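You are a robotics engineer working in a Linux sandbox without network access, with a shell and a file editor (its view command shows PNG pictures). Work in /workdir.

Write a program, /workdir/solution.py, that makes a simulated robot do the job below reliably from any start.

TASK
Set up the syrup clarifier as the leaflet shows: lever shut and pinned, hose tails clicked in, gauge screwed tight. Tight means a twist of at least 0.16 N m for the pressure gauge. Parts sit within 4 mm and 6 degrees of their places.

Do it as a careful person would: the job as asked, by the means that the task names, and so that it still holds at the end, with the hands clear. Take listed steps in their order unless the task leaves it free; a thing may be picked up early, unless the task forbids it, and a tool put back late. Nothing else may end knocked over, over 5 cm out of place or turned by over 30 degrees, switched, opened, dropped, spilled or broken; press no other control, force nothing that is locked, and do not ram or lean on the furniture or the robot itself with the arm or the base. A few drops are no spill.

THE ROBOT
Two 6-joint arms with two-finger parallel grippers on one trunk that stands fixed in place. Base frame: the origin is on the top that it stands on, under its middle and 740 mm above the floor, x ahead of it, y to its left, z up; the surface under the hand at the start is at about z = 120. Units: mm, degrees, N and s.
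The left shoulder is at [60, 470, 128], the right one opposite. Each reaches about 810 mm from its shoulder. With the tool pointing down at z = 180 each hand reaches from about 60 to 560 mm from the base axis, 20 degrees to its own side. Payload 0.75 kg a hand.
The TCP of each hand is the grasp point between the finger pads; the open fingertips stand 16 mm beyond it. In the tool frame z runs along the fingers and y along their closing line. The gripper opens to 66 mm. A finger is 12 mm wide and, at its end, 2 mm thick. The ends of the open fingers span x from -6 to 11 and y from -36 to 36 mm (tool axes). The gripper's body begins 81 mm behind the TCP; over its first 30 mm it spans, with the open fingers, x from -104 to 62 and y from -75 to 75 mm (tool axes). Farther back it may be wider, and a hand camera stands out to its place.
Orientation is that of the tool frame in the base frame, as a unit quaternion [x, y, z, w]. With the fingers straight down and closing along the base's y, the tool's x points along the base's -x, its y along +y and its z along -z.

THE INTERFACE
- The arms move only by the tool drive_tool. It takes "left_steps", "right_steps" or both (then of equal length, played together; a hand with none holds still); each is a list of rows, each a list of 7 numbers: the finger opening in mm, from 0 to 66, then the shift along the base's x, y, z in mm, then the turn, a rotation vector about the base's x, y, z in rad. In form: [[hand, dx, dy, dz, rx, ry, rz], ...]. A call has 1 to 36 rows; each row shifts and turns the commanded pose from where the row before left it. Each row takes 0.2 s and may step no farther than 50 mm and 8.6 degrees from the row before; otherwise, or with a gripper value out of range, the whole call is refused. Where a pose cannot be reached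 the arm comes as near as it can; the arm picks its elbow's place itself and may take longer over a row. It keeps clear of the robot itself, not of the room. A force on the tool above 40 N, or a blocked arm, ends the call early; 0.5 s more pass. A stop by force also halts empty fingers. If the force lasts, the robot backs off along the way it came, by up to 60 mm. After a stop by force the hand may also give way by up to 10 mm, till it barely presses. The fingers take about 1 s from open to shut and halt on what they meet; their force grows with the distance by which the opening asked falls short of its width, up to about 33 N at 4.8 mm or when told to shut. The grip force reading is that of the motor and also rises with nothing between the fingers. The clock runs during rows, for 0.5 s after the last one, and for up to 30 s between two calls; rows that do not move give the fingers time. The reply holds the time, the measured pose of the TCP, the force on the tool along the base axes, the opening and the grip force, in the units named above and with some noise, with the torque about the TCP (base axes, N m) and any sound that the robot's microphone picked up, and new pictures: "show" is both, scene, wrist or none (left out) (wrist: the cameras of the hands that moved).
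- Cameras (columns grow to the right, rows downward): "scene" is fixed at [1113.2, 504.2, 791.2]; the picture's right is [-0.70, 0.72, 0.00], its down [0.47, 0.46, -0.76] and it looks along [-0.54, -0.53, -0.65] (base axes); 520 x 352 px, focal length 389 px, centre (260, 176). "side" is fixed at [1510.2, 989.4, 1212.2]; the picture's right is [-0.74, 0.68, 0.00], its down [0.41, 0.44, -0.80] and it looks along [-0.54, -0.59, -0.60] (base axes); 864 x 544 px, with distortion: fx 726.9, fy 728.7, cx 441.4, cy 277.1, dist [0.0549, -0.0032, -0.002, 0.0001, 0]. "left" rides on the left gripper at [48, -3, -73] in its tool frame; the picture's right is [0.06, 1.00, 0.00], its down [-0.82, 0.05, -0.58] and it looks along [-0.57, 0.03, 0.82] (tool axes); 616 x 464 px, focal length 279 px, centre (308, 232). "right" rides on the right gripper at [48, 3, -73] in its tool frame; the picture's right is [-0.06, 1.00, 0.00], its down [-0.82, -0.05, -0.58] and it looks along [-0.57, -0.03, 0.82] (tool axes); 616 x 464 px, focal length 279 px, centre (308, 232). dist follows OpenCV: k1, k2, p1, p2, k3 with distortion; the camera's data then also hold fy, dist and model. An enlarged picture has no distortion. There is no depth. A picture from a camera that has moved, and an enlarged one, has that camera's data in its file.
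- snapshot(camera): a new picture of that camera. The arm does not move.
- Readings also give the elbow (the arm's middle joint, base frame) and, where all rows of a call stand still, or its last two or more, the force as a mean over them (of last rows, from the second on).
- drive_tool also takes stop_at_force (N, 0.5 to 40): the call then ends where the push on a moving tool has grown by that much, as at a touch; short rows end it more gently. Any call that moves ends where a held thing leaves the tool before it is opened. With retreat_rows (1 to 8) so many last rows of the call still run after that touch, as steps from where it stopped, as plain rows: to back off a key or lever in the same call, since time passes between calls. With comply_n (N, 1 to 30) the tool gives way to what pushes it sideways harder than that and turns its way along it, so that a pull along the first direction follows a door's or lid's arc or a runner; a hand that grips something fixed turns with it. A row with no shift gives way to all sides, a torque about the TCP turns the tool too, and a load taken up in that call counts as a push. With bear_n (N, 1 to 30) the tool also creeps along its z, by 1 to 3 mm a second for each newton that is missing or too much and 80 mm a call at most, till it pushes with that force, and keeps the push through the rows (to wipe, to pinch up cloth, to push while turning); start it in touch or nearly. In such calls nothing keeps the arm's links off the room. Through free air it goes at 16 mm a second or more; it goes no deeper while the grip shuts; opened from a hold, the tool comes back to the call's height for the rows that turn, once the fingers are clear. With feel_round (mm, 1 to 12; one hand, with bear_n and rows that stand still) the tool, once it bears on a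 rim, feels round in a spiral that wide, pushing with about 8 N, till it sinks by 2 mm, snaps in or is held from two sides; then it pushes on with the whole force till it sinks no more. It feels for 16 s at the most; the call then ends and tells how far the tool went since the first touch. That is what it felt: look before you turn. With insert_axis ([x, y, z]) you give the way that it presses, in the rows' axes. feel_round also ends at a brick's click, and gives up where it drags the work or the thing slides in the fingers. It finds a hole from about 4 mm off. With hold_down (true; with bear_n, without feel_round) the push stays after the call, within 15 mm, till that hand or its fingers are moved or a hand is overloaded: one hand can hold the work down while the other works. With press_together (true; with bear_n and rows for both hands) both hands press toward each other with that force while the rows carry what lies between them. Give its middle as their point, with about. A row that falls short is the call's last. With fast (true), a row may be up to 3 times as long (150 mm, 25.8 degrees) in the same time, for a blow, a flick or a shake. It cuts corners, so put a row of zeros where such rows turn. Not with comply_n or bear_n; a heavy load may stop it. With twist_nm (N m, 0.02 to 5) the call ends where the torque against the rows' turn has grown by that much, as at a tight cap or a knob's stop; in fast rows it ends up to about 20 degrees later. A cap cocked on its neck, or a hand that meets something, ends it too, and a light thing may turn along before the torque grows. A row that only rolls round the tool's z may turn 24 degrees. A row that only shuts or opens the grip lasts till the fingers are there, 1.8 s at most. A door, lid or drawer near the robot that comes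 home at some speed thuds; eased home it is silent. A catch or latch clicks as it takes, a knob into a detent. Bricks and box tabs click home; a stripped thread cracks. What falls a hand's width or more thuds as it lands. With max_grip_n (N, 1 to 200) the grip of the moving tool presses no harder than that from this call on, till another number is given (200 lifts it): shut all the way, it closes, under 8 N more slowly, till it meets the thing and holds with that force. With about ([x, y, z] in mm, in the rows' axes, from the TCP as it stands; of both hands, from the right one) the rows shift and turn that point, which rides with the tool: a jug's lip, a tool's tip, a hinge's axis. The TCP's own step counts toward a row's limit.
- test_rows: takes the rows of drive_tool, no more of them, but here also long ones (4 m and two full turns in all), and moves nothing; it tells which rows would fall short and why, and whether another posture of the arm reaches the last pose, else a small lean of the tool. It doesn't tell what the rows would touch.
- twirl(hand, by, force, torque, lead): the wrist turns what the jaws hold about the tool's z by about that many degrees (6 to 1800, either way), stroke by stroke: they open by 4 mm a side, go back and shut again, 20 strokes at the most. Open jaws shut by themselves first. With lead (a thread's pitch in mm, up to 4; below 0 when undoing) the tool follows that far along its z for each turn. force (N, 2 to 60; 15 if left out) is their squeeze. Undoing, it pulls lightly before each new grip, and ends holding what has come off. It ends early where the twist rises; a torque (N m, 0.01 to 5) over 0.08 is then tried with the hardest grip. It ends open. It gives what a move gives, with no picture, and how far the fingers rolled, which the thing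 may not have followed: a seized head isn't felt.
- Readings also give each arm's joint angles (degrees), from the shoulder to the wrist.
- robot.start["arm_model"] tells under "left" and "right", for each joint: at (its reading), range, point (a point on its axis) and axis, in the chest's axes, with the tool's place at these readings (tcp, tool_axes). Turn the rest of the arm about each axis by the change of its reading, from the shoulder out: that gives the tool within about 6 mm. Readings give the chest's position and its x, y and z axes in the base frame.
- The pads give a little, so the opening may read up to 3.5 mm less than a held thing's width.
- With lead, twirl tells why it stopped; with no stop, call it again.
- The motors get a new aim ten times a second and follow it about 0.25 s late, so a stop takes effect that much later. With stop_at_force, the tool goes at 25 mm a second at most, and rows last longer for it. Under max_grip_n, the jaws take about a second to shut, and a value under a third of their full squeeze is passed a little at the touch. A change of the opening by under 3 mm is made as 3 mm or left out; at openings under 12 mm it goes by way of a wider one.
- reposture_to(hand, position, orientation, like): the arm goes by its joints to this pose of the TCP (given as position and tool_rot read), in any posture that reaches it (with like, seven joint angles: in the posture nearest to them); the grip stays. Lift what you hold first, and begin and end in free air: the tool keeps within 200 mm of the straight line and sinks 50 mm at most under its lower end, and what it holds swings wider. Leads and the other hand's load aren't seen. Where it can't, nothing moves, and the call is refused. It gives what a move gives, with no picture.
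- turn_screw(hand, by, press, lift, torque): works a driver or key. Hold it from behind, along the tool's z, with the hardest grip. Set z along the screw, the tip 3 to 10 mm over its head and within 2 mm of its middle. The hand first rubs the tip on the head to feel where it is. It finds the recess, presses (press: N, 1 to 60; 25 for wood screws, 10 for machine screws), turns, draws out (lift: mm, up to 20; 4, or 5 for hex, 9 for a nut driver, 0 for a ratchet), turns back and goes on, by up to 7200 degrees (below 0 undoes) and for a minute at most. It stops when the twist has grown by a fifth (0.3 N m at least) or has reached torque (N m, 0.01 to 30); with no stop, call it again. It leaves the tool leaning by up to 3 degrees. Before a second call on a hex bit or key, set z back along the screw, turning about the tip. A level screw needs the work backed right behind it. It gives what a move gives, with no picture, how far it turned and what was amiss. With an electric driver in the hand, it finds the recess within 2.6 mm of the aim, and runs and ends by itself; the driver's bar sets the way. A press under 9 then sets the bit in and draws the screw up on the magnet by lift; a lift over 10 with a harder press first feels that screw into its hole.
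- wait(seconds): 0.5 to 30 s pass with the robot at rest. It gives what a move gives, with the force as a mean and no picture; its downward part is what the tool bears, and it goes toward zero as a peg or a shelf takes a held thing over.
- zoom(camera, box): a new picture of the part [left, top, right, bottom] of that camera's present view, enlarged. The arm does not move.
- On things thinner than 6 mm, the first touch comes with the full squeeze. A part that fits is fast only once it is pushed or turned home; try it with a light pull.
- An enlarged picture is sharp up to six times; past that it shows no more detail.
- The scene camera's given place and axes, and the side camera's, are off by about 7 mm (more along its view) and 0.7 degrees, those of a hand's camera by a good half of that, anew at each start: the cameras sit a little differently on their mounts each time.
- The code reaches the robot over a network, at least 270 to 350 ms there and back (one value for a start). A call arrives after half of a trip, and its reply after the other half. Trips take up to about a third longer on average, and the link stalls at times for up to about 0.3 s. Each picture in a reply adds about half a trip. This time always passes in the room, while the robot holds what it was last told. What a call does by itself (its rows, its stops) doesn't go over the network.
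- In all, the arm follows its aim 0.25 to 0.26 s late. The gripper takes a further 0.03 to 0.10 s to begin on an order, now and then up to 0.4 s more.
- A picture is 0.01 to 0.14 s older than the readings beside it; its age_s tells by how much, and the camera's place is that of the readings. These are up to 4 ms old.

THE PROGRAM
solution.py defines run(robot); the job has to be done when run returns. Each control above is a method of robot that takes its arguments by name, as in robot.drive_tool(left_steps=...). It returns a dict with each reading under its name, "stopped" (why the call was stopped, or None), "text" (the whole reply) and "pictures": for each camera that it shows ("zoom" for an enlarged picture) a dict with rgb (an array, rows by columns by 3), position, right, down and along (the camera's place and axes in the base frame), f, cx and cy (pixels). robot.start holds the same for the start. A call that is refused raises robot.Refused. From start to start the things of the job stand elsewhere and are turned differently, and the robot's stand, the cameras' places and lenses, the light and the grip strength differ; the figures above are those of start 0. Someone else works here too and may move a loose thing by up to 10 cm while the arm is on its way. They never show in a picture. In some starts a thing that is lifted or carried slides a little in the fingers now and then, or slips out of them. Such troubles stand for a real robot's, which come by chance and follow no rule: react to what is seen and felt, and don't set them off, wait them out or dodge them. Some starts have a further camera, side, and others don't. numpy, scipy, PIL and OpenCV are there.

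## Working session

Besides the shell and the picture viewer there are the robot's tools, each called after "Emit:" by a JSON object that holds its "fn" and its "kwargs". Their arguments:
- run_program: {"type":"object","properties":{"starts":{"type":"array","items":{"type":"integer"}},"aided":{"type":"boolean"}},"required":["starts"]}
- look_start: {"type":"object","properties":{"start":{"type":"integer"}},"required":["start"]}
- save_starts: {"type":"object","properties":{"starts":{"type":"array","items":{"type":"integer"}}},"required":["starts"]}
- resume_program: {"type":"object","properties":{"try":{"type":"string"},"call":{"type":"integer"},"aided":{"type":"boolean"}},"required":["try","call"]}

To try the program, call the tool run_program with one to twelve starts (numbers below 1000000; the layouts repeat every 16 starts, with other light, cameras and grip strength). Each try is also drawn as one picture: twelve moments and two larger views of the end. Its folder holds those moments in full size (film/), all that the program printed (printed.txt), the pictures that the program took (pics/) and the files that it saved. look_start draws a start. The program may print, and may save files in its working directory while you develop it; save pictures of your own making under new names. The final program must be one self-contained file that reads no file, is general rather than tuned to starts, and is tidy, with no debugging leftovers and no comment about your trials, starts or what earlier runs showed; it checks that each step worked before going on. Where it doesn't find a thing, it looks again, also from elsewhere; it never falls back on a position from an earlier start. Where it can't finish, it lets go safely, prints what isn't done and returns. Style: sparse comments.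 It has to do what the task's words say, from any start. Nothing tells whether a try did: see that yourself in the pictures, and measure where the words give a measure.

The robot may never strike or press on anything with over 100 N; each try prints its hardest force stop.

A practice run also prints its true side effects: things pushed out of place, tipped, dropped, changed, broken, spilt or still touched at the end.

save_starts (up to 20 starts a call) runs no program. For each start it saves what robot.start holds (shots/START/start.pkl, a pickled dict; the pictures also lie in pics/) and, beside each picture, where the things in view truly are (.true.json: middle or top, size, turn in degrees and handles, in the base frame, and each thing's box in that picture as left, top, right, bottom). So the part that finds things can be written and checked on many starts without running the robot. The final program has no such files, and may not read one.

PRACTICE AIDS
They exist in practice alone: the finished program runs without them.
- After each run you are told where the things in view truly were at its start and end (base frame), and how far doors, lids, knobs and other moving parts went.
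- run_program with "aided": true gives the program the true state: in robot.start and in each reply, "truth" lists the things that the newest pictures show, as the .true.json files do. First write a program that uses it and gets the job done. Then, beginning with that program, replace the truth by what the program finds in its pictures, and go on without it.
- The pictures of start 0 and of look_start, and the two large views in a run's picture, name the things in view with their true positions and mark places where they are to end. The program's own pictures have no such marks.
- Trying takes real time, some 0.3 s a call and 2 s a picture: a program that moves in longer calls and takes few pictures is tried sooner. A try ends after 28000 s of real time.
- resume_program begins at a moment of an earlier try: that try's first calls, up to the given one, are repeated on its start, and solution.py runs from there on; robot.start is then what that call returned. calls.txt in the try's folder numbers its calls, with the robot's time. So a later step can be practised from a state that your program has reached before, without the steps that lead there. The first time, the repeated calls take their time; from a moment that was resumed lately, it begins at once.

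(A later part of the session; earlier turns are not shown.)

```bash
cd /workdir; cat src/d_arms.py src/e_cell.py
```

```text
# ---------------------------------------------------------------- arms

SHOULDERS = {'left': np.array([60.0, 470.0, 128.0]), 'right': np.array([60.0, -470.0, 128.0])}
UPPER_ARM, CRANK, FOREARM = np.hypot(300, 60), np.degrees(np.arctan2(60, 300)), 300.0
STIFFNESS = np.array([80, 255, 227, 60, 60, 10.5])
PINCH = np.array([3.5, 0, 10])


class Trouble(Exception):
    """A step did not work."""


def upper_arm(side, q):
    return at(*SHOULDERS[side]) @ rz(q[0]) @ ry(q[1])


def forearm(side, q):
    return upper_arm(side, q) @ at(60, 0, 300) @ ry(q[2])


def forward(side, q):
    return forearm(side, q) @ at(z=FOREARM) @ rz(q[3]) @ ry(q[4]) @ rz(q[5]) @ at(z=200)


def inverse(side, T):
    w = T[:3, 3] - 200 * T[:3, 2] - SHOULDERS[side]
    bend = np.arccos(np.clip((w @ w - UPPER_ARM ** 2 - FOREARM ** 2) / (2 * UPPER_ARM * FOREARM), -1, 1))
    lift = np.arctan2(norm(w[:2]), w[2]) - np.arctan2(FOREARM * np.sin(bend), UPPER_ARM + FOREARM * np.cos(bend))
    q = [bearing(w), np.degrees(lift) - CRANK, np.degrees(bend) + CRANK]
    M = (rz(q[0]) @ ry(q[1] + q[2])).T[:3, :3] @ T[:3, :3]
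    return np.array(q + [bearing(M[:2, 2]), tilt_of(M), bearing((-M[2, 0], M[2, 1]))])


def strain(side, T):
    """Zero for an easy posture, one at the limit of what the arm should do."""
    q = inverse(side, T)
    reach = norm(T[:3, 3] - 200 * T[:3, 2] - SHOULDERS[side])
    spans = [(reach, 545, 592), (-reach, -280, -200), (q[1], 50, 65), (abs(q[3]), 80, 150),
             (q[4], 100, 120), (-q[4], -30, -14), (abs(q[5]), 140, 168)]
    return max(0, *((value - easy) / (limit - easy) for value, easy, limit in spans))


class Calibration:
    """A Kalman filter over the joints' offsets, the cameras' mounts and the places of the large things."""
    PARTS = {'left': slice(0, 6), 'left camera': slice(6, 12), 'right': slice(12, 18), 'right camera': slice(18, 24),
             'scene camera': slice(24, 30), 'press': slice(30, 33), 'rack': slice(33, 36), 'tray': slice(36, 39)}

    def __init__(self, start):
        arm = [1.2, 0.6, 0.7, 2, 2, 2.5] + [4, 4, 5, 0.45, 0.45, 0.45]
        self.x, self.P = np.zeros(39), spread_of(*arm, *arm, 8, 8, 14, 0.8, 0.8, 0.8, *[1] * 9)
        self.mounts = {s: inv(read_pose(start, s)) @ View(s, start['pictures'][s]).given for s in SHOULDERS}

    def __getitem__(self, name):
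        return self.x[self.PARTS[name]]

    def tool(self, view, x):
        q = inverse(view.camera, view.given @ inv(self.mounts[view.camera]))
        return forward(view.camera, q + x[self.PARTS[view.camera]])

    def camera(self, view, x):
        base = self.tool(view, x) @ self.mounts[view.camera] if view.camera in SHOULDERS else view.given
        return base @ twist(x[self.PARTS[view.camera + ' camera']])

    def seen(self, view, name, x):
        return inv(self.camera(view, x)) @ (self.tool(view, x) if name == 'fingers' else flat(*x[self.PARTS[name]]))

    def loosen(self, name, mm, degrees, place=None):
        k = self.PARTS[name]
        self.P[k, k] += spread_of(mm, mm, degrees)
        if place is not None:
            self.x[k] = place[0, 3], place[1, 3], yaw_of(place)

    def slopes(self, view, name):
        back = inv(self.seen(view, name, self.x))
        return np.array([untwist(back @ self.seen(view, name, self.x + e)) for e in np.eye(39) * 0.01]).T / 0.01

    def spread(self, view, name):
        J = self.slopes(view, name)
        return J @ self.P @ J.T + spread_of(0.5, 0.5, 0.5, 0.15, 0.15, 0.15)

    def update(self, view, name, seen, information):
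        """Takes in a pose seen from a camera; a large surprise means that the thing was moved."""
        noise = np.linalg.inv(information + 1e-4 * np.eye(6)) + spread_of(0.45, 0.45, 0.45, 0.13, 0.13, 0.1)
        J, miss = self.slopes(view, name), untwist(inv(self.seen(view, name, self.x)) @ seen)
        surprise = lambda: miss @ np.linalg.solve(J @ self.P @ J.T + noise, miss)
        if surprise() > 25 and name != 'fingers':
            self.loosen(name, 3, 1)
        if surprise() > 60:
            return False
        start = self.x
        for _ in range(2):
            J, miss = self.slopes(view, name), untwist(inv(self.seen(view, name, self.x)) @ seen)
            gain = self.P @ J.T @ np.linalg.inv(J @ self.P @ J.T + noise)
            self.x = start + gain @ (miss + J @ (self.x - start))
        rest = np.eye(39) - gain @ J
        self.P = rest @ self.P @ rest.T + gain @ noise @ gain.T
        return True


def read_pose(readings, side):
    T = at(*readings[side + '_position'])
    T[:3, :3] = Rotation.from_quat(readings[side + '_tool_rot']).as_matrix()
    return T


class Arm:
    """One arm, in true poses: it allows for the joints' offsets, play and sag."""

    def __init__(self, cell, side):
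        self.cell, self.side = cell, side
        self.command, self.opening, self.load, self.held = at(), 66.0, None, 0.0
        self.halt()

    @property
    def joints(self):
        return inverse(self.side, read_pose(self.cell.readings, self.side)) + self.cell.calibration[self.side]

    @property
    def pose(self):
        return forward(self.side, self.joints)

    @property
    def width(self):
        return self.cell.readings[self.side + '_width']

    @property
    def force(self):
        return np.array(self.cell.readings[self.side + '_ft_force'])

    def radial(self, point):
        return bearing(np.asarray(point)[:2] - SHOULDERS[self.side][:2])

    def elbow_room(self, T, obstacles, limit):
        q = inverse(self.side, T)
        gap = clearance(UPPER_ARM_SHAPE, upper_arm(self.side, q), obstacles, limit)
        return clearance(FOREARM_SHAPE, forearm(self.side, q), obstacles, gap)

    def step(self, q):
        self.play = np.clip(self.play + (q - self.aim) / 0.15, -1, 1)
        self.aim = q
        out = norm((apply(forward(self.side, q), (0, 0, -110)) - SHOULDERS[self.side])[:2]) / 600
        play = np.array([0.12, 0.2 + 0.6 * out, 0.3, 0.2, 0.2, 0.2])
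        sag = np.array([0, 1.5 * out - 0.15, 0.45, 0, 0, 0])
        T = forward(self.side, q - self.cell.calibration[self.side] + play * self.play - sag + self.trim)
        step = np.r_[T[:3, 3] - self.command[:3, 3], np.radians(untwist(T @ inv(self.command))[3:])]
        self.command = T
        return step

    def lead(self, force, point=PINCH):
        """How far the command has to lie beyond the joints for that point of the tool to push with this force."""
        here = apply(forward(self.side, self.aim), point)
        torque = [(apply(forward(self.side, self.aim + e), point) - here) @ force for e in np.eye(6) * 0.01]
        return np.clip(np.degrees(np.array(torque) / np.radians(0.01) / 1000 / STIFFNESS), -5, 5)

    def halt(self):
        self.aim, self.play, self.trim, self.adrift = self.joints, np.zeros(6), np.zeros(6), True
        self.step(self.aim)

    def anchor(self):
        """Rows are relative and a stop shifts their base; in free air this makes the command known again."""
        self.cell.call('reposture_to', hand=self.side, position=self.command[:3, 3].tolist(),
                       orientation=Rotation.from_matrix(self.command[:3, :3]).as_quat().tolist())
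        self.adrift = False

    def line(self, T, step=10.0, start=None):
        start = forward(self.side, self.aim) if start is None else start
        x = untwist(inv(start) @ T)
        n = int(max(norm(x[:3]), norm(x[3:]) * 5) / step) + 1
        return [inverse(self.side, start @ twist(x * (i + 1) / n)) for i in range(n)]

    def sweep(self, corners, step=28.0):
        """Joint waypoints through the corners, slower at both ends."""
        fine = np.concatenate([np.linspace(a, b, 16)[1:] for a, b in zip(corners, corners[1:])])
        fine = np.r_[corners[:1], fine]
        poses = [forward(self.side, q) for q in fine]
        steps = [untwist(inv(a) @ b) for a, b in zip(poses, poses[1:])]
        way = np.r_[0, np.cumsum([max(norm(x[:3]), norm(x[3:]) * 4.5) + 1e-6 for x in steps])]
        weights = np.ones(int(way[-1] / step) + 2)
        weights[[0, -1]] = 0.5
        marks = np.cumsum(weights) / weights.sum() * way[-1]
        return list(np.stack([np.interp(marks, way, fine[:, j]) for j in range(6)], 1))

    def move(self, T, step=10.0, **options):
        return self.cell.drive({self: self.line(T, step)}, **options)

    def settle(self, T, point=PINCH, within=0.8, tries=4):
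        """Trims the command till the given point of the tool lies where the pose T puts it."""
        goal = inverse(self.side, T)
        for _ in range(tries):
            miss = goal - self.joints
            if norm(apply(T, point) - apply(self.pose, point)) < within and np.abs(miss).max() < 1.0:
                break
            way = np.where(np.abs(miss) > (0.04, 0.15, 0.15, 0.15, 0.15, 0.15), np.sign(miss), self.play)
            self.trim += np.clip(0.8 * miss, -3, 3)
            self.aim, self.play = goal, way
            self.cell.drive({self: [goal]})
        return norm(apply(T, point) - apply(self.pose, point))

    def grip(self, opening, **options):
        self.cell.grip({self: opening}, **options)
        return self.width


# ---------------------------------------------------------------- the robot and what it knows of the table

REGIONS = {'press': (340, 720, -240, 200), 'rack': (340, 720, -540, -140), 'tray': (320, 740, 140, 540)}
UPRIGHT = [rz(yaw) for yaw in range(0, 360, 4)]
PARKED = {'left': at(300, 480, 290) @ leaning(0, 5), 'right': at(300, -450, 290) @ leaning(0, 5)}


class Cell:
    def __init__(self, robot):
        self.robot, self.readings = robot, dict(robot.start)
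        self.calibration = Calibration(robot.start)
        self.scene = View('scene', robot.start['pictures']['scene'])
        self.left, self.right = Arm(self, 'left'), Arm(self, 'right')
        self.shapes, self.sounds = {}, []
        # Each part: its shape, what carries it (None for the table) and its pose there.
        self.parts = {'press': (PRESS, 'press', at()), 'rack': (RACK, 'rack', at()), 'tray': (TRAY, 'tray', at()),
                      'lever': (LEVER, 'press', at(*PIVOT) @ rz(LEVER_OPEN)), 'gauge': (GAUGE, 'tray', TRAY_SEATS['gauge'])}
        self.parts.update({c: (TAILS[c], 'tray', TRAY_SEATS[c]) for c in SOCKETS}, pan=(PAN, 'lost', at()), pin=(PIN, 'lost', at()))
        self.parts.update({f'{kind} {i}': (PLATES[kind], 'rack', rack_slot(i)) for i, kind in enumerate(RACKED)})

    def call(self, tool, **arguments):
        reply = getattr(self.robot, tool)(**arguments)
        self.readings.update(reply)
        if reply.get('heard'):
            self.sounds.append(reply['heard'])
        for arm in (self.left, self.right):
            if reply.get('stopped'):
                arm.halt()
            if arm.load and arm.width < max(arm.held - 3.5, 0.5 * arm.held - 0.4):
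                name, arm.load = arm.load, None
                self.put(name, 'lost')
                raise Trouble(f'the {name} has slipped out of the fingers')
        return reply

    def drive(self, ways, **options):
        """Plays joint waypoints for one arm or both. Gives why it was stopped, if it was."""
        rows = []
        for i in range(max(map(len, ways.values()))):
            steps = np.array([arm.step(way[min(i, len(way) - 1)]) for arm, way in ways.items()])
            parts = int(max(norm(steps[:, :3]).max() / 45, norm(steps[:, 3:]).max() / 0.14)) + 1
            rows += [steps / parts] * parts
        for first in range(0, len(rows), 36):
            steps = {arm.side + '_steps': [[arm.opening, *row[k].tolist()] for row in rows[first:first + 36]] for k, arm in enumerate(ways)}
            stopped = self.call('drive_tool', **steps, **options)['stopped']
            if stopped:
                return stopped
        return None

    def grip(self, openings, **options):
        for arm, opening in openings.items():
            arm.opening = float(opening)
        self.call('drive_tool', **{arm.side + '_steps': [[arm.opening, 0, 0, 0, 0, 0, 0]] * 2 for arm in openings}, **options)

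    def relax(self, *arms, weight=0.0):
        """Takes the command back to where the arms are, so that they only bear down with this weight."""
        for arm in arms:
            arm.aim, arm.play = arm.joints, np.zeros(6)
            arm.trim = arm.lead(np.array([0, 0, -weight]))
        self.drive({arm: [arm.aim] * 2 for arm in arms})

    def frame(self, name):
        if name in SHOULDERS:
            return getattr(self, name).pose
        return at() if name in (None, 'lost') else flat(*self.calibration[name])

    def where(self, name):
        _, carrier, T = self.parts[name]
        return self.frame(carrier) @ T

    def put(self, name, carrier, T=None):
        T = self.where(name) if T is None else T
        self.parts[name] = (self.parts[name][0], carrier, inv(self.frame(carrier)) @ T)

    def hand(self, width):
        key = 2 * round(width / 2)
        if key not in self.shapes:
            self.shapes[key] = hand_shape(key)
        return self.shapes[key]

    def whole(self, carrier):
        """One shape for a large thing with all that it carries."""
        on = [(shape, T) for shape, c, T in self.parts.values() if c == carrier]
        key = (carrier, b''.join(T.tobytes() for _, T in on))
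        if key not in self.shapes:
            self.shapes[key] = Shape([p for shape, T in on for p in moved(T, shape.pieces)])
        return self.shapes[key]

    def things(self, *but):
        return [(shape, self.where(name)) for name, (shape, carrier, _) in self.parts.items()
                if name not in but and carrier not in (*but, 'lost')]

    def obstacles(self, arm, *but):
        other = self.right if arm is self.left else self.left
        return self.things(arm.side, *but) + [(self.hand(other.width), other.pose)]

    def room(self, arm, T, obstacles, width=None, limit=25.0):
        gap = clearance(self.hand(arm.opening if width is None else width), T, obstacles, limit)
        for shape, carrier, U in self.parts.values():
            if carrier == arm.side:
                gap = clearance(shape, T @ U, obstacles, gap)
        return arm.elbow_room(T, obstacles, gap)

    # -------- moving

    def travel(self, arm, T, opening=None):
        """Goes to the pose by the lowest way that keeps clear of everything."""
        obstacles, start, goal = self.obstacles(arm), arm.aim, inverse(arm.side, T)
        arm.opening = arm.opening if opening is None else float(opening)
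        up = np.array([0, -1.0, 0, 0, 0, 0])
        ends = [self.room(arm, forward(arm.side, q), obstacles, limit=40) for q in (start, goal)]
        best = (-np.inf, None)
        for a, b in sorted(itertools.product((0, 6, 13, 22), repeat=2), key=sum):
            way = arm.sweep([start] + [q + k * up for q, k in ((start, a), (goal, b)) if k] + [goal])
            spare = np.inf
            for i, q in enumerate(way):
                wanted = min(30, ends[0] + 4 * i - 1, ends[1] + 4 * (len(way) - 2 - i) - 1)
                spare = min(spare, self.room(arm, forward(arm.side, q), obstacles, limit=30) - wanted)
                if spare < best[0]:
                    break
            if spare > best[0]:
                best = spare, way
            if spare >= 0:
                break
        arm.trim = np.zeros(6)
        stopped = self.drive({arm: best[1]})
        if stopped:
            raise Trouble(f'the {arm.side} arm was stopped on its way: {stopped}')
        trace('   travel', arm.side, arm.adrift, arm.pose[:3, 3] - T[:3, 3])
        if arm.adrift or norm(arm.pose[:3, 3] - T[:3, 3]) > 8:
            arm.anchor()
            trace('   anchored', arm.pose[:3, 3] - T[:3, 3])

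    def park(self, arm):
        if norm(untwist(inv(arm.pose) @ PARKED[arm.side])) > 40:
            self.travel(arm, PARKED[arm.side])

    # -------- looking

    def picture(self, camera, target=None, radius=None):
        """A new view, enlarged to a ball of that radius round the target if one is given."""
        arm = getattr(self, camera) if camera in SHOULDERS else None
        zoom = 1
        if target is not None:
            view = self.scene if arm is None else View(camera, self.robot.start['pictures'][camera])
            view.pose = self.calibration.camera(view, self.calibration.x) if arm is None else self.eye(arm, arm.pose)
            zoom = min(6.0, view.size[1] * norm(target - view.pose[:3, 3]) / view.f / (2 * radius))
        if zoom > 1.2:
            half = view.size / zoom / 2
            u = np.clip(view.project(target), half, view.size - half)
            view = View(camera, self.call('zoom', camera=camera, box=np.r_[u - half, u + half].tolist())['pictures']['zoom'])
        else:
            view = View(camera, self.call('snapshot', camera=camera)['pictures'][camera])
        view.pose = self.calibration.camera(view, self.calibration.x)
        view.hands = [(self.hand(a.width), a.pose) for a in (self.left, self.right) if a is not arm]
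        if arm:
            view.hands.append((Shape(self.hand(arm.width).pieces[5:], 20), self.calibration.tool(view, self.calibration.x)))
        return view

    def eye(self, arm, T):
        return T @ self.calibration.mounts[arm.side] @ twist(self.calibration[arm.side + ' camera'])

    def replace(self, view):
        """Brings a view's pose up to date with the calibration."""
        view.pose = self.calibration.camera(view, self.calibration.x)
        if view.camera in SHOULDERS:
            view.hands[-1] = (view.hands[-1][0], self.calibration.tool(view, self.calibration.x))
        return view

    def observe(self, view, name):
        """Finds a large thing near its known place, and learns from that. Gives whether it was there."""
        shape, T, others = self.whole(name), self.frame(name), self.things(name)
        spread = 4 * self.calibration.spread(self.replace(view), name)
        doubt = np.sqrt(spread.diagonal()[:3].max()) * view.f / norm(T[:3, 3] - view.pose[:3, 3])
        for wide in (True,) if doubt > 6 else (False, True):
            wider = spread + spread_of(4, 4, 0, 0, 0, 1.5) * wide
            starts = align(shape, T, view, wider, others, int(np.clip(2 * doubt, 28, 75))) if wide else [T]
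            U, information, share = best_fit(shape, starts, [view], wider, others)
            U, information, share = fit(shape, U, [view], wider, others) if wide else (U, information, share)
            trace('observe', name, view.camera, wide, doubt, share, untwist(inv(T) @ U))
            if share > (0.55 if wide else 0.6) and self.calibration.update(view, name, inv(view.pose) @ U, information):
                self.replace(view)
                return True
        return False

    def find(self, name):
        """Looks for a large thing all over its part of the table."""
        x0, x1, y0, y1 = REGIONS[name]
        view = self.picture('scene', np.array([(x0 + x1) / 2, (y0 + y1) / 2, 60]), 250)
        x, P = self.calibration.x.copy(), self.calibration.P.copy()
        for _, T in search(self.whole(name), view, REGIONS[name], UPRIGHT, count=2):
            self.calibration.loosen(name, 6, 3, T)
            trace('find', name, self.calibration[name])
            if self.observe(view, name):
                return True
        self.calibration.x, self.calibration.P = x, P
        return False

    def look(self, camera, name):
        """Checks on a large thing that was touched, or may have been moved."""
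        view = self.picture(camera)
        for _ in range(3):
            before = self.calibration[name].copy()
            self.calibration.loosen(name, 2, 1)
            if not self.observe(view, name):
                self.relocate(name)
            elif norm((self.calibration[name] - before) * (1, 1, 2)) < 1.5:
                break
        return view

    def relocate(self, name):
        """Finds a large thing again that may have moved."""
        self.calibration.loosen(name, 4, 2)
        middle = apply(self.frame(name), self.whole(name).middle)
        if not (self.observe(self.picture('scene', middle, 190), name) or self.find(name)):
            raise Trouble(f'the {name} is not to be seen')

    def outlooks(self, arm, target, distance, tilts=(10, 25, 40, 55), turns=(-40, -20, 0, 20, 40), rolls=(0, 70, -70, 150, -150),
                 above=13):
        """Tool poses from which the hand's camera has the target so many degrees above its middle."""
        for tilt, aside, roll in itertools.product(tilts, turns, rolls):
            T = leaning(arm.radial(target) + aside, tilt, roll)
            T = at(*(target - apply(self.eye(arm, T), rx(above)[:3, 2] * distance))) @ T
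            if strain(arm.side, T) < 1:
                yield T

    def watch(self, arm, points, distance, direction, avoid=(), gap=25, above=16, unlike=()):
        """Brings the hand's camera to see the points, nearly along the direction and unlike earlier views. Gives whether it could."""
        points, direction = np.array(points, float), np.array(direction, float) / norm(direction)
        target, obstacles = points.mean(0), self.obstacles(arm) + list(avoid)
        poses = list(self.outlooks(arm, target, distance, range(-10, 61, 10), range(-75, 76, 15), (0, 50, -50), above))

        def merit(T):
            eye = self.eye(arm, T)[:3, 3]
            alike = sum(max(0, 0.55 - norm(eye - view.pose[:3, 3]) / distance) for view in unlike)
            return (target - eye) @ direction / distance - 4 * alike - 0.1 * strain(arm.side, T) - 0.0003 * abs(inverse(arm.side, T)[5])

        def hidden(T):
            eye = self.eye(arm, T)[:3, 3]
            return np.mean(np.any([s.hides(apply(inv(U), eye), apply(inv(U), points), 0) for s, U in obstacles], 0))

        fair = (T for T in sorted(poses, key=merit, reverse=True) if self.room(arm, T, obstacles, limit=gap) >= gap)
        options = list(itertools.islice(fair, 12))
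        if options:
            self.travel(arm, max(options, key=lambda T: merit(T) - hidden(T)), None if arm.load else 66)
        return bool(options)

    def refit(self, name, views, spread, wide=False, radii=(8, 6, 4, 3, 2.5)):
        """Finds a part near its known pose. Gives the share of its edges that were met."""
        (shape, carrier, U), T, others = self.parts[name], self.where(name), self.things(name)
        spread = pivoted(spread, apply(inv(U), PINCH)) if carrier in SHOULDERS else spread
        starts = [T] + (align(shape, T, views[0], spread, others) if wide else [])
        U, _, share = best_fit(shape, starts, views, spread, others, radii)
        trace('refit', name, share, untwist(inv(T) @ U))
        if share > 0.4:
            self.put(name, carrier, U)
        return share

    def study(self, arm, name, target, count, taken):
        """Looks at a large thing from postures unlike those taken so far."""
        obstacles = self.obstacles(arm)
        poses = [T for T in self.outlooks(arm, target, 250) if self.room(arm, T, obstacles, limit=50) >= 45]
        for _ in range(count if poses else 0):
            novelty = lambda T: min(norm((inverse(arm.side, T) - q) * (2, 2, 1, 1, 1, 0.4)) for q in taken)
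            first = lambda T: -abs(inverse(arm.side, T)[5]) - 30 * strain(arm.side, T)
            T = max(poses, key=novelty if taken else first)
            taken.append(inverse(arm.side, T))
            self.travel(arm, T)
            self.observe(self.picture(arm.side), name)

    def find_fingers(self, arm):
        view = self.picture(arm.side)
        view.hands = []
        shape, T = finger_ends(arm.width), self.calibration.tool(view, self.calibration.x)
        spread = self.calibration.spread(view, 'fingers')
        T, information, share = best_fit(shape, align(shape, T, view, spread, (), 55), [view], spread)
        trace('fingers', share, untwist(inv(arm.pose) @ T))
        return share > 0.4 and self.calibration.update(view, 'fingers', inv(view.pose) @ T, information * 0.1)

    def survey(self):
        for arm in (self.left, self.right):
            high = at(z=max(0, 330 - arm.pose[2, 3])) @ arm.pose
            self.drive({arm: arm.sweep([arm.aim, inverse(arm.side, high), inverse(arm.side, PARKED[arm.side])])})
            arm.anchor()
            self.find_fingers(arm)
        for name in REGIONS:
            if not self.find(name):
                raise Trouble(f'the {name} is not to be seen')
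        view = self.picture('scene', np.array([260, 20, 110.0]), 360)
        stances = [rz(yaw) for yaw in range(50, 132, 2)]
        self.parts['leaflet'] = (LEAFLET, None, search(LEAFLET, view, (120, 360, -220, 240), stances, cell=3)[0][1])
        for arm, name, middle in ((self.right, 'rack', (0, 0, 90)), (self.left, 'tray', (-40, 0, 20))):
            taken = []
            self.study(arm, name, apply(self.frame(name), middle), 4, taken)
            self.study(arm, 'press', apply(self.frame('press'), (24, -12, 90)), 3, taken)
            self.park(arm)
        spread, others = spread_of(15, 15, 1, 0.3, 0.3, 2), self.things('leaflet')
        T, _, share = best_fit(LEAFLET, align(LEAFLET, self.where('leaflet'), self.replace(view), spread, others), [view], spread, others)
        trace('leaflet', share, untwist(T))
        self.put('leaflet', None, T)
```

```bash
cd /workdir; cat src/f_loose.py src/f_press.py src/g_handling.py
```

```text
# ---------------------------------------------------------------- finding loose parts

LOOSE_REGION = (330, 720, -140, 560)


def patchiness(view, points, colour, size):
    """How well the view shows, at each of a grid of points, a patch of the colour and about this size."""
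    u, scale = view.project(points), size * view.f / norm(points - view.pose[:3, 3])[..., None]
    pick = lambda radius, a: cv2.remap(view.image, (u + radius * scale * rz(a)[:2, 0]).astype(np.float32), None, cv2.INTER_LINEAR)
    inside = np.median([pick(0.25, a) for a in range(0, 360, 52)], 0)
    unlike = lambda other: norm(np.log((other + 15) / (inside + 15)) @ np.float32([[0.33, 2, 1], [0.33, -2, 1], [0.33, 0, -2]]))
    apart = np.sort([unlike(pick(0.9, a)) for a in range(0, 360, 30)], 0)[3]
    match = colour_score(inside, colour)
    if colour == 'black':
        match = np.clip((150 - inside.max(-1)) / 80, 0, 1) * np.clip(1.6 - 7 * np.ptp(inside, axis=-1) / (inside.max(-1) + 15), 0, 1)
    return np.sqrt(match * np.clip(apart / 0.7, 0, 1))


def blobs(views, colour, size, others, unlikely):
    """Places where the views that should show it have a patch of the colour, best first; those within the outlines count less."""
    xs, ys = np.arange(*LOOSE_REGION[:2], 2.5), np.arange(*LOOSE_REGION[2:], 2.5)
    grid = np.stack(np.meshgrid(xs, ys, (8, 19, 31), indexing='ij'), -1).transpose(2, 0, 1, 3)
    scores = []
    for points in grid:
        total, count = 0, 0
        for view in views:
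            shown = view.shows(points[::2, ::2].reshape(-1, 3), others).reshape(points[::2, ::2].shape[:2]).astype(np.uint8)
            shown = cv2.resize(cv2.erode(shown, np.ones((3, 3))), points.shape[1::-1], interpolation=cv2.INTER_NEAREST)
            total, count = total + shown * cv2.dilate(patchiness(view, points, colour, size), np.ones((3, 3))), count + shown
        scores.append(total / (count + 0.4))
    scores, found = np.array(scores), []
    for outline in unlikely:
        scores[:, gaps(np.array(rectangle(-3, 3, -3, 3)), [outline], grid[0, ..., :2]) < 0] *= 0.65
    while len(found) < 3 and scores.max() > 0.4:
        point = grid.reshape(-1, 3)[scores.argmax()]
        found.append(point)
        trace('   blob', float(scores.max()), point)
        scores[norm(grid - point) < 30] = 0
    return found


def scan(shape, poses, views, others, span, count):
    """Searches round the poses for one in which the part rests on something. Gives it and its share of edges."""
    resting = (T for T in slide(shape, poses, views, span) if -5 < clearance(shape, T, others, 9) < 8)
    fits = [fit(shape, T, views, spread_of(2, 2, 2, 5, 5, 5), others, (6, 5, 4, 3, 2.5)) for T in itertools.islice(resting, count)]
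    shown = lambda T: sum(len(v.outline(shape, T, others)[0]) for v in views) / (1 + sum(len(shape.visible(apply(inv(T), v.pose[:3, 3]))) for v in views))
    return max(((T, share * min(1, shown(T) + 0.25)) for T, _, share in fits), key=lambda f: f[1], default=(poses[0], 0.0))


def head_of(shape):
    """The colour, middle and size of a small part's coloured body."""
    piece = [p for p in shape.pieces if p.colour][0]
    corners = np.r_[piece.low, piece.high]
    return piece.colour, corners.mean(0), np.ptp(corners, axis=0).max() + 1


def guess_small(cell, name, views):
    colour, middle, size = head_of(cell.parts[name][0])
    unlikely = [outline_of(n, cell.where(n)) for n in ('press', 'rack', 'leaflet', 'pan') if cell.parts[n][1] != 'lost']
    return [at(*point - middle) for point in blobs(views, colour, size, cell.things(name), unlikely)]


def resolve_small(cell, name, T, views):
    shape = cell.parts[name][0]
    colour, middle, size = head_of(shape)
    spins, tilts = ((0, 90), (75, 90, 110)) if name == 'gauge' else ((0,), (70, 80, 90, 100, 110))
    turns = [rz(yaw) for yaw in range(0, 180, 15)]
    turns += [rz(yaw) @ ry(tilt) @ rz(spin) for yaw in range(0, 360, 8) for tilt in tilts for spin in spins]
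    T, share = scan(shape, [at(*apply(T, middle)) @ U @ at(*-middle) for U in turns], views, cell.things(name), 28, 10)
    return T, share * (np.mean([patchiness(view, apply(T, [[middle]]), colour, size) for view in views]) > 0.25)


def guess_pan(cell, name, views):
    solid = [(Shape([box(-17, 17, -98, 98, -30, 40)], 10), cell.frame('tray')), (Shape([box(-85, 135, -60, 70, -30, 60)], 10), cell.frame('press'))]
    stances = [rz(yaw) @ U for yaw in range(0, 360, 7) for U in (at(), at(z=11), at(z=9) @ ry(14), at(z=9) @ ry(-14))]
    free = lambda T: clearance(PAN, T, cell.things(name) + solid, 0) > -9
    starts = [T for view in views for _, T in search(PAN, view, LOOSE_REGION, stances, 3.0, 6) if free(T)]
    found = []
    for T, _, share in sorted((fit(PAN, T, views, spread_of(4, 4, 4, 5, 10, 4), cell.things(name)) for T in starts), key=lambda f: -f[2]):
        if share > 0.3 and all(norm(T[:3, 3] - U[:3, 3]) > 20 for U in found):
            found.append(T)
            trace('pan guess', share, T[:3, 3])
    return found[:3]


def resolve_pan(cell, name, T, views):
    turns = itertools.product((-4, -2, 0, 2, 4, 176, 178, 180, 182, 184), (-8, -4, 0, 4, 8), (-18, -12, -6, 0, 6, 12, 18))
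    others = cell.things(name)
    T, _ = scan(PAN, [at(*T[:3, 3]) @ rz(yaw_of(T) + a) @ rx(b) @ ry(c) for a, b, c in turns], views, others, 15, 8)
    ends = [fit(PAN, T @ rz(a), views, spread_of(2, 2, 2, 2, 3, 2), others) for a in (0, 180)]
    tabs = [fit(PAN_TAB, U, views, spread_of(1, 1, 1, 1, 1, 0.3), others + [(PAN, U)], (5, 3, 2.5))[2] for U, _, _ in ends]
    trace('  tabs', tabs, [e[2] for e in ends])
    T, _, share = ends[int(np.argmax(tabs))]
    return T, share * (max(tabs) > 0.3)


def two_views(cell, target, distance, aside, radius=None):
    views = []
    for a in (-aside, aside):
        direction = rz(cell.left.radial(target) + a)[:3, 0] * 0.6 - (0, 0, 1)
        if cell.watch(cell.left, [target], distance, direction, gap=40, unlike=views):
            views.append(cell.picture('left', target if radius else None, radius))
    return views


def seek(cell, name):
    """Finds a loose part: where it was last, else all over the table."""
    shape, carrier, _ = cell.parts[name]
    guess, resolve, sure = (guess_pan, resolve_pan, 0.47) if name == 'pan' else (guess_small, resolve_small, 0.55)

    def guesses():
        if carrier != 'lost':
            yield last
        for x in (-50, 70, -190):
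            cell.park(cell.left)
            middle = apply(cell.frame('tray'), (x, 0, 20))
            yield from guess(cell, name, [cell.picture('scene', middle, 220)] + two_views(cell, middle, 260, 30))

    last, best = cell.where(name), (sure - 0.1, None)
    cell.put(name, 'lost')
    for T in guesses():
        middle = apply(T, shape.middle)
        views = two_views(cell, middle, 200, 50, 110)
        if len(views) < 2:
            continue
        if clearance(shape, at(z=20) @ T, [(TRAY, at(z=20) @ cell.frame('tray'))], 20) < 15:
            for view in views:
                cell.observe(view, 'tray')
            views = [cell.replace(view) for view in views]
        nearby = (U for _ in range(name != 'pan') for U in guess(cell, name, views)[:2])
        for U in itertools.chain([T], nearby):
            U, share = resolve(cell, name, U, views)
            trace('seek', name, share, apply(U, shape.middle), yaw_of(U), tilt_of(U))
            shot(f'seek{name}{cell.robot.n}', views[1], [(shape, U)], 1)
            if share > sure:
                return cell.put(name, None, U)
            best = max(best, (share, U), key=lambda found: found[0])
    if best[1] is None:
        raise Trouble(f'the {name} is not to be found')
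    cell.put(name, None, best[1])


# ---------------------------------------------------------------- bringing the press within reach

OUTLINES = {'press': [(-95, -100), (143, -100), (165, 40), (143, 75), (-95, 75)], 'rack': rectangle(-150, 150, -78.5, 78.5),
            'tray': rectangle(-146, 45.4, -111, 111), 'leaflet': rectangle(-210, 210, -96.5, 96.5), 'pan': rectangle(-33, 33, -78, 75)}


def outline_of(name, T):
    return np.array(OUTLINES[name]) @ T[:2, :2].T + T[:2, 3]


def gaps(outline, others, places):
    """The least gap, seen from above, between the other convex outlines and this one at each place."""
    least = np.inf
    for other in others:
        sides = np.r_[np.roll(outline, 1, 0) - outline, other - np.roll(other, 1, 0)]
        axes = sides[:, ::-1] * (-1, 1) / norm(sides)[:, None]
        least = np.minimum(least, ((other @ axes.T).min(0) - (outline @ axes.T).max(0) - places @ axes.T).max(-1))
    return least


def press_at(x, y, yaw):
    return flat(x, y, yaw) @ inv(at(*PRESS_MIDDLE))


def place_of(T):
    return np.r_[apply(T, PRESS_MIDDLE)[:2], yaw_of(T)]


# Points of the press with the distance from a shoulder up to which the work there is easy, and a weight.
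REACH_FOR_STACK = [('left', (200, -175), 545, 1), ('right', (70, 164), 490, 1.2), ('right', (174, 40), 675, 1),
                   ('left', PORT, 660, 0.5), ('right', PORT, 540, 0.3)]
STACK_YAWS = range(100, 131, 3)
REACH_FOR_PLUGS = [('left', PORT, 640, 1), ('right', PORT, 525, 1), ('left', SOCKETS['red'], 640, 1)]
PLUG_YAWS = range(70, 131, 3)

# Where the press can be pinched: the point, the direction of the closing line and the thickness.
HANDLES = [*(((x, y, 103), 90, 7.4) for x in (24, 52, 80, 116) for y in (-58, 58)),
           *(((x, 0, 120), 90, 33) for x in (-74, -54)), *(((-16, y, 125), 0, 32) for y in (-56, -34, 34, 56)),
           ((138.5, 42, 110), 0, 7.5), ((138.5, -64, 113), 0, 7.5), ((118.3, -36, 126), 0, 48)]


def neighbours(cell):
    return [outline_of(name, cell.where(name)) for name in ('rack', 'tray', 'leaflet')]


def awkwardness(needs, places, yaw):
    return sum(weight * np.maximum(0, norm(places + apply(press_at(0, 0, yaw), (*point, 0))[:2] - SHOULDERS[side][:2]) - easy) ** 2
               for side, point, easy, weight in needs)


def best_place(cell, needs, yaws):
    now, others = place_of(cell.frame('press')), neighbours(cell)
    places = np.mgrid[370:600:3, -130:100:3].reshape(2, -1).T
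    options = []
    for yaw in yaws:
        tight = np.maximum(0, 10 - gaps(outline_of('press', press_at(0, 0, yaw)), others, places))
        cost = awkwardness(needs, places, yaw) + 30 * tight ** 2 + 1.5 * norm(places - now[:2]) + 2 * abs(wrap(yaw - now[2]))
        options.append((cost.min(), *places[cost.argmin()], yaw))
    return np.array(min(options)[1:], float)


def press_way(cell, goal):
    """Places (x, y, yaw) some 8 mm apart that lead the press to the goal, clear of its neighbours."""
    start, others, scale = place_of(cell.frame('press')), neighbours(cell), np.array([1, 1, 2.1])
    goal = np.r_[goal[:2], start[2] + wrap(goal[2] - start[2])]
    count = int(norm((goal - start) * scale) / 16) + 3

    def faults(x):
        way = np.vstack([start, x.reshape(-1, 3), goal])
        room = np.array([[gaps(outline_of('press', press_at(0, 0, p[2])), [o], p[:2]) for o in others] for p in way[1:-1]])
        return np.r_[(np.diff(way, axis=0) * scale).ravel(), 2 * np.maximum(0, 10 - room).ravel(), 0.5 * np.maximum(0, way[:, 0] - 550)]

    way = np.vstack([start, least_squares(faults, np.linspace(start, goal, count)[1:-1].ravel(), diff_step=1e-3, max_nfev=25).x.reshape(-1, 3), goal])
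    length = np.r_[0, np.cumsum(norm(np.diff(way, axis=0) * scale))]
    marks = np.linspace(0, length[-1], int(length[-1] / 8) + 2)
    return np.stack([np.interp(marks, length, way[:, j]) for j in range(3)], 1)


def choose_handles(cell, way):
    """A hold for each hand, far apart, that lasts as far along the way as can be. Gives them and that length."""
    poses, press = [press_at(*p) for p in way[::2]], [(cell.whole('press'), at(z=0))]
    around, options = cell.things('press'), {}
    for arm in (cell.left, cell.right):
        options[arm] = []
        for (point, closing, thick), tilt, cant, roll in itertools.product(HANDLES, range(-60, 61, 15), (0, -18, 18), (0, 180)):
            G = at(*point) @ leaning(closing + 90, tilt) @ rx(cant) @ rz(roll)
            strains = list(itertools.takewhile(lambda s: s < 0.9, (strain(arm.side, P @ G) for P in poses)))
            if strains and strain(arm.side, poses[0] @ G @ at(z=-40)) < 1 and min(
                    clearance(cell.hand(thick + 16), G @ at(z=z), press) for z in (0, -20)) > 2:
                clear = lambda k: cell.room(arm, poses[k] @ G, around, thick + 16) > 10
                last = len(list(itertools.takewhile(clear, range(len(strains)))))
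                if last > 1 or last == len(poses):
                    options[arm].append((G, thick, last, np.mean(strains[:last]) + abs(cant) / 12))

    def merit(pair):
        (A, _, last_a, strain_a), (B, _, last_b, strain_b) = pair
        apart = norm(A[:2, 3] - B[:2, 3])
        return min(last_a, last_b, 9) + min(apart, 200) / 12 + min(0, apart - 135) / 5 - 1.5 * (strain_a + strain_b)

    for a, b in sorted(itertools.product(*options.values()), key=merit, reverse=True):
        if min(clearance(cell.hand(a[1] + 16), a[0] @ at(z=z), [(cell.hand(b[1] + 16), b[0] @ at(z=z))]) for z in (0, -40)) > 15:
            return {cell.left: a[:2], cell.right: b[:2]}, min(len(way), 2 * min(a[2], b[2]))
    raise Trouble('the hands find no hold on the press')


def drag(cell, holds, way):
    """Both hands take some of the press's weight and slide it along the way."""
    for arm, (G, thick) in holds.items():
        cell.travel(arm, cell.frame('press') @ G @ at(z=-40), thick + 16)
    cell.drive({arm: arm.line(cell.frame('press') @ G) for arm, (G, _) in holds.items()})
    cell.grip({arm: 0 for arm in holds})
    trace('held', [(arm.width, thick) for arm, (_, thick) in holds.items()])
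    held = {arm: inv(cell.frame('press')) @ arm.pose for arm in holds}

    def felt():
        (a, b), (c, d) = [G[:3, 3] for G in held.values()], [arm.pose[:3, 3] for arm in held]
        return flat(*(c + d)[:2] / 2, bearing(d - c) - bearing(b - a)) @ at(*-(a + b)[:2] / 2)

    if all(arm.width > thick - 4.5 for arm, (_, thick) in holds.items()):
        for places in [way[:1], *np.array_split(way[1:], len(way) // 3 + 1), way[-1:], way[-1:]]:
            ways = {arm: [inverse(arm.side, at(z=9) @ press_at(*p) @ G) for p in places for _ in range(2)] for arm, G in held.items()}
            stopped = cell.drive(ways) if len(places) else None
            trace('drag', places[-1:], place_of(felt()), *[np.r_[arm.force, arm.aim[0] - arm.joints[0], arm.trim[0], arm.width] for arm in held])
            if stopped:
                break
            for arm in held:
                lag = arm.aim[0] - arm.joints[0]
                arm.trim[0] = np.clip(arm.trim[0] + 1.5 * lag, -4.5 - lag, 4.5 - lag)
    cell.relax(*holds)
    cell.calibration.loosen('press', 3, 2, felt())
    cell.grip({arm: thick + 16 for arm, (_, thick) in holds.items()})
    cell.drive({arm: arm.line(arm.pose @ at(z=-45)) for arm in holds})


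def bring_press(cell, needs, yaws):
    goal = best_place(cell, needs, yaws)
    for _ in range(8):
        off = place_of(cell.frame('press')) - goal
        trace('press off', goal, off)
        if norm(off[:2]) < 12 and abs(wrap(off[2])) < 4.5:
            return
        way = press_way(cell, goal)
        holds, length = choose_handles(cell, way)
        drag(cell, holds, way[:length])
        for arm in holds:
            cell.park(arm)
        cell.relocate('press')


# ---------------------------------------------------------------- taking and letting go

LOOSE_SPREAD = spread_of(2, 2, 2, 2.5, 2.5, 2.5)


def plans(cell, arm, name, grips, routes, opening, gap):
    """The grips (cost, tool pose on the part) that the arm can carry along one of their routes (cost, poses of the part), easiest first."""
    X, obstacles, options = cell.where(name), cell.obstacles(arm, name), []
    for i, (cost, G) in enumerate(grips):
        here = max(strain(arm.side, T) for T in (X @ G, X @ G @ at(z=-40), at(z=30) @ X @ G))
        for extra, route in routes(G) if here < 1 else ():
            there = max(strain(arm.side, Y @ G) for Y in route)
            if there < 1:
                options.append((cost + extra + 0.6 * here + there, i, G, route))
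    free, cramped = lambda poses: all(cell.room(arm, T, obstacles, opening, gap) >= gap for T in poses), set()
    for cost, i, G, route in sorted(options, key=lambda o: o[0]):
        if i in cramped or not free(X @ G @ at(z=z) for z in (0, -20, -40)):
            cramped.add(i)
        elif free([Y @ G for Y in route[::-1]] + [route[-1] @ G @ at(z=-25)]):
            trace('plan', name, cost, 'tilts', 180 - tilt_of(X @ G), 180 - tilt_of(route[-1] @ G), 'grip', G[:3, 3], G[:3, 2], 'to', route[-1][:3, 3])
            yield G, route


def plan(cell, arm, name, grips, routes, opening, gap=1.5):
    return next(plans(cell, arm, name, grips, routes, opening, gap), None)


def spot(cell, name, views, spread):
    """Takes a part's pose from the views, if it is about where it should be. Gives whether it was."""
    return cell.refit(name, views, spread) > 0.5 or cell.refit(name, views, 3 * spread, wide=True) > 0.4


def expect(cell, name, views, spread):
    if not spot(cell, name, views, spread):
        shot(f'missing{name}{cell.robot.n}', views[0], cell.things(), 1)
        cell.put(name, None)
        raise Trouble(f'the {name} is not where it should be')


def approach(cell, arm, name, G, opening):
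    """Goes to the part, looks at it once more and brings the open fingers to it."""
    carrier, T = cell.parts[name][1], cell.where(name) @ G @ at(z=-45)
    cell.travel(arm, T, next((w for w in (66, 50) if cell.room(arm, T, cell.obstacles(arm), w) > 8), opening))
    view = cell.look(arm.side, carrier) if carrier else cell.picture(arm.side)
    expect(cell, name, [view], spread_of(1.5, 1.5, 0.3, 0.5, 0.5, 0.5) if carrier else LOOSE_SPREAD)
    shot(f'take{name}{cell.robot.n}', view, cell.things(), 1)
    T = cell.where(name) @ G
    arm.grip(opening)
    for goal, step in ((T @ at(z=-22), 7), (T, 5)):
        arm.move(goal, step)
        arm.settle(goal, within=1.2, tries=2)
    return T


def take(cell, arm, name, G, thick, spare=10):
    """Shuts on the part and lifts it a little."""
    T = approach(cell, arm, name, G, thick + spare)
    arm.grip(0)
    trace('take', name, arm.width, thick, untwist(inv(T) @ arm.pose))
    if not thick - 4 < arm.width < thick + 5:
        let_go(cell, arm, thick + spare)
        raise Trouble(f'the fingers missed the {name}')
    off = untwist(inv(arm.pose) @ T) * (1, 0, 1, 0, 1, 0)
    cell.put(name, arm.side, arm.pose @ twist(off) @ inv(G))
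    arm.load, arm.held = name, arm.width
    arm.move(at(z=32) @ forward(arm.side, arm.aim), 5)


def tool_for(cell, name, X):
    """The tool's pose that has the part in the hand at X."""
    return X @ inv(cell.parts[name][2])


def lower(cell, arm, poses, stride):
    """Lowers the held part through the poses in short calls, or till it touches. Gives how far above the last it is then."""
    way = []
    for X in poses:
        way += arm.line(tool_for(cell, arm.load, X), stride / 3, forward(arm.side, way[-1]) if way else None)
    lags = [0, 0]
    for i in range(0, len(way), 3):
        stopped = cell.drive({arm: way[i:i + 3]})
        lags.append(arm.pose[2, 3] - forward(arm.side, arm.aim)[2, 3])
        trace('     lower', cell.where(arm.load)[:3, 3] - X[:3, 3], lags[-1], arm.force)
        if stopped or lags[-1] > 11 or (i and lags[-1] > max(4, lags[-2] + 0.5 * stride) and arm.force[2] > 3.5):
            break
    return cell.where(arm.load)[2, 3] - X[2, 3]


def let_go(cell, arm, opening, carrier=None, X=None, back=45):
    if arm.load:
        cell.put(arm.load, carrier, X)
        arm.load = None
    arm.grip(opening)
    arm.trim = np.zeros(6)
    arm.move(arm.pose @ at(z=-back), 10)


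def resting_places(cell, name, stances):
    """Routes that set the part down on the free table beyond the tray; the stances are as seen from the left shoulder."""
    shape, routes = cell.parts[name][0], []
    others = [(other, at(z=30) @ T) for other, T in cell.things(name)]
    for x, y, U in itertools.product((95, 140, 185), range(-90, 151, 40), stances):
        point = apply(cell.frame('tray'), (x, y, 0))
        Y = at(*point) @ rz(cell.left.radial(point)) @ U
        if x + shape.radius < 240 and clearance(shape, at(z=30) @ Y, others, 30) > 22:
            routes.append([at(z=45) @ Y, Y])
    return routes


def set_aside(cell, name, grips, routes, thick, spare=10):
    """Moves a part with the left hand by one of the routes. Gives whether there was a grip for that."""
    arm = cell.left
    found = plan(cell, arm, name, grips, lambda G: routes, thick + spare, 0.5)
    if found:
        G, (above, Y) = found
        take(cell, arm, name, G, thick, spare)
        spot(cell, name, [cell.picture('left')], LOOSE_SPREAD)
        cell.travel(arm, tool_for(cell, name, above))
        spot(cell, name, [cell.picture('left')], LOOSE_SPREAD)
        arm.move(tool_for(cell, name, at(z=10) @ Y), 7)
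        lower(cell, arm, [at(z=-1) @ Y], 3)
        let_go(cell, arm, thick + 12, None, Y)
    return bool(found)
```

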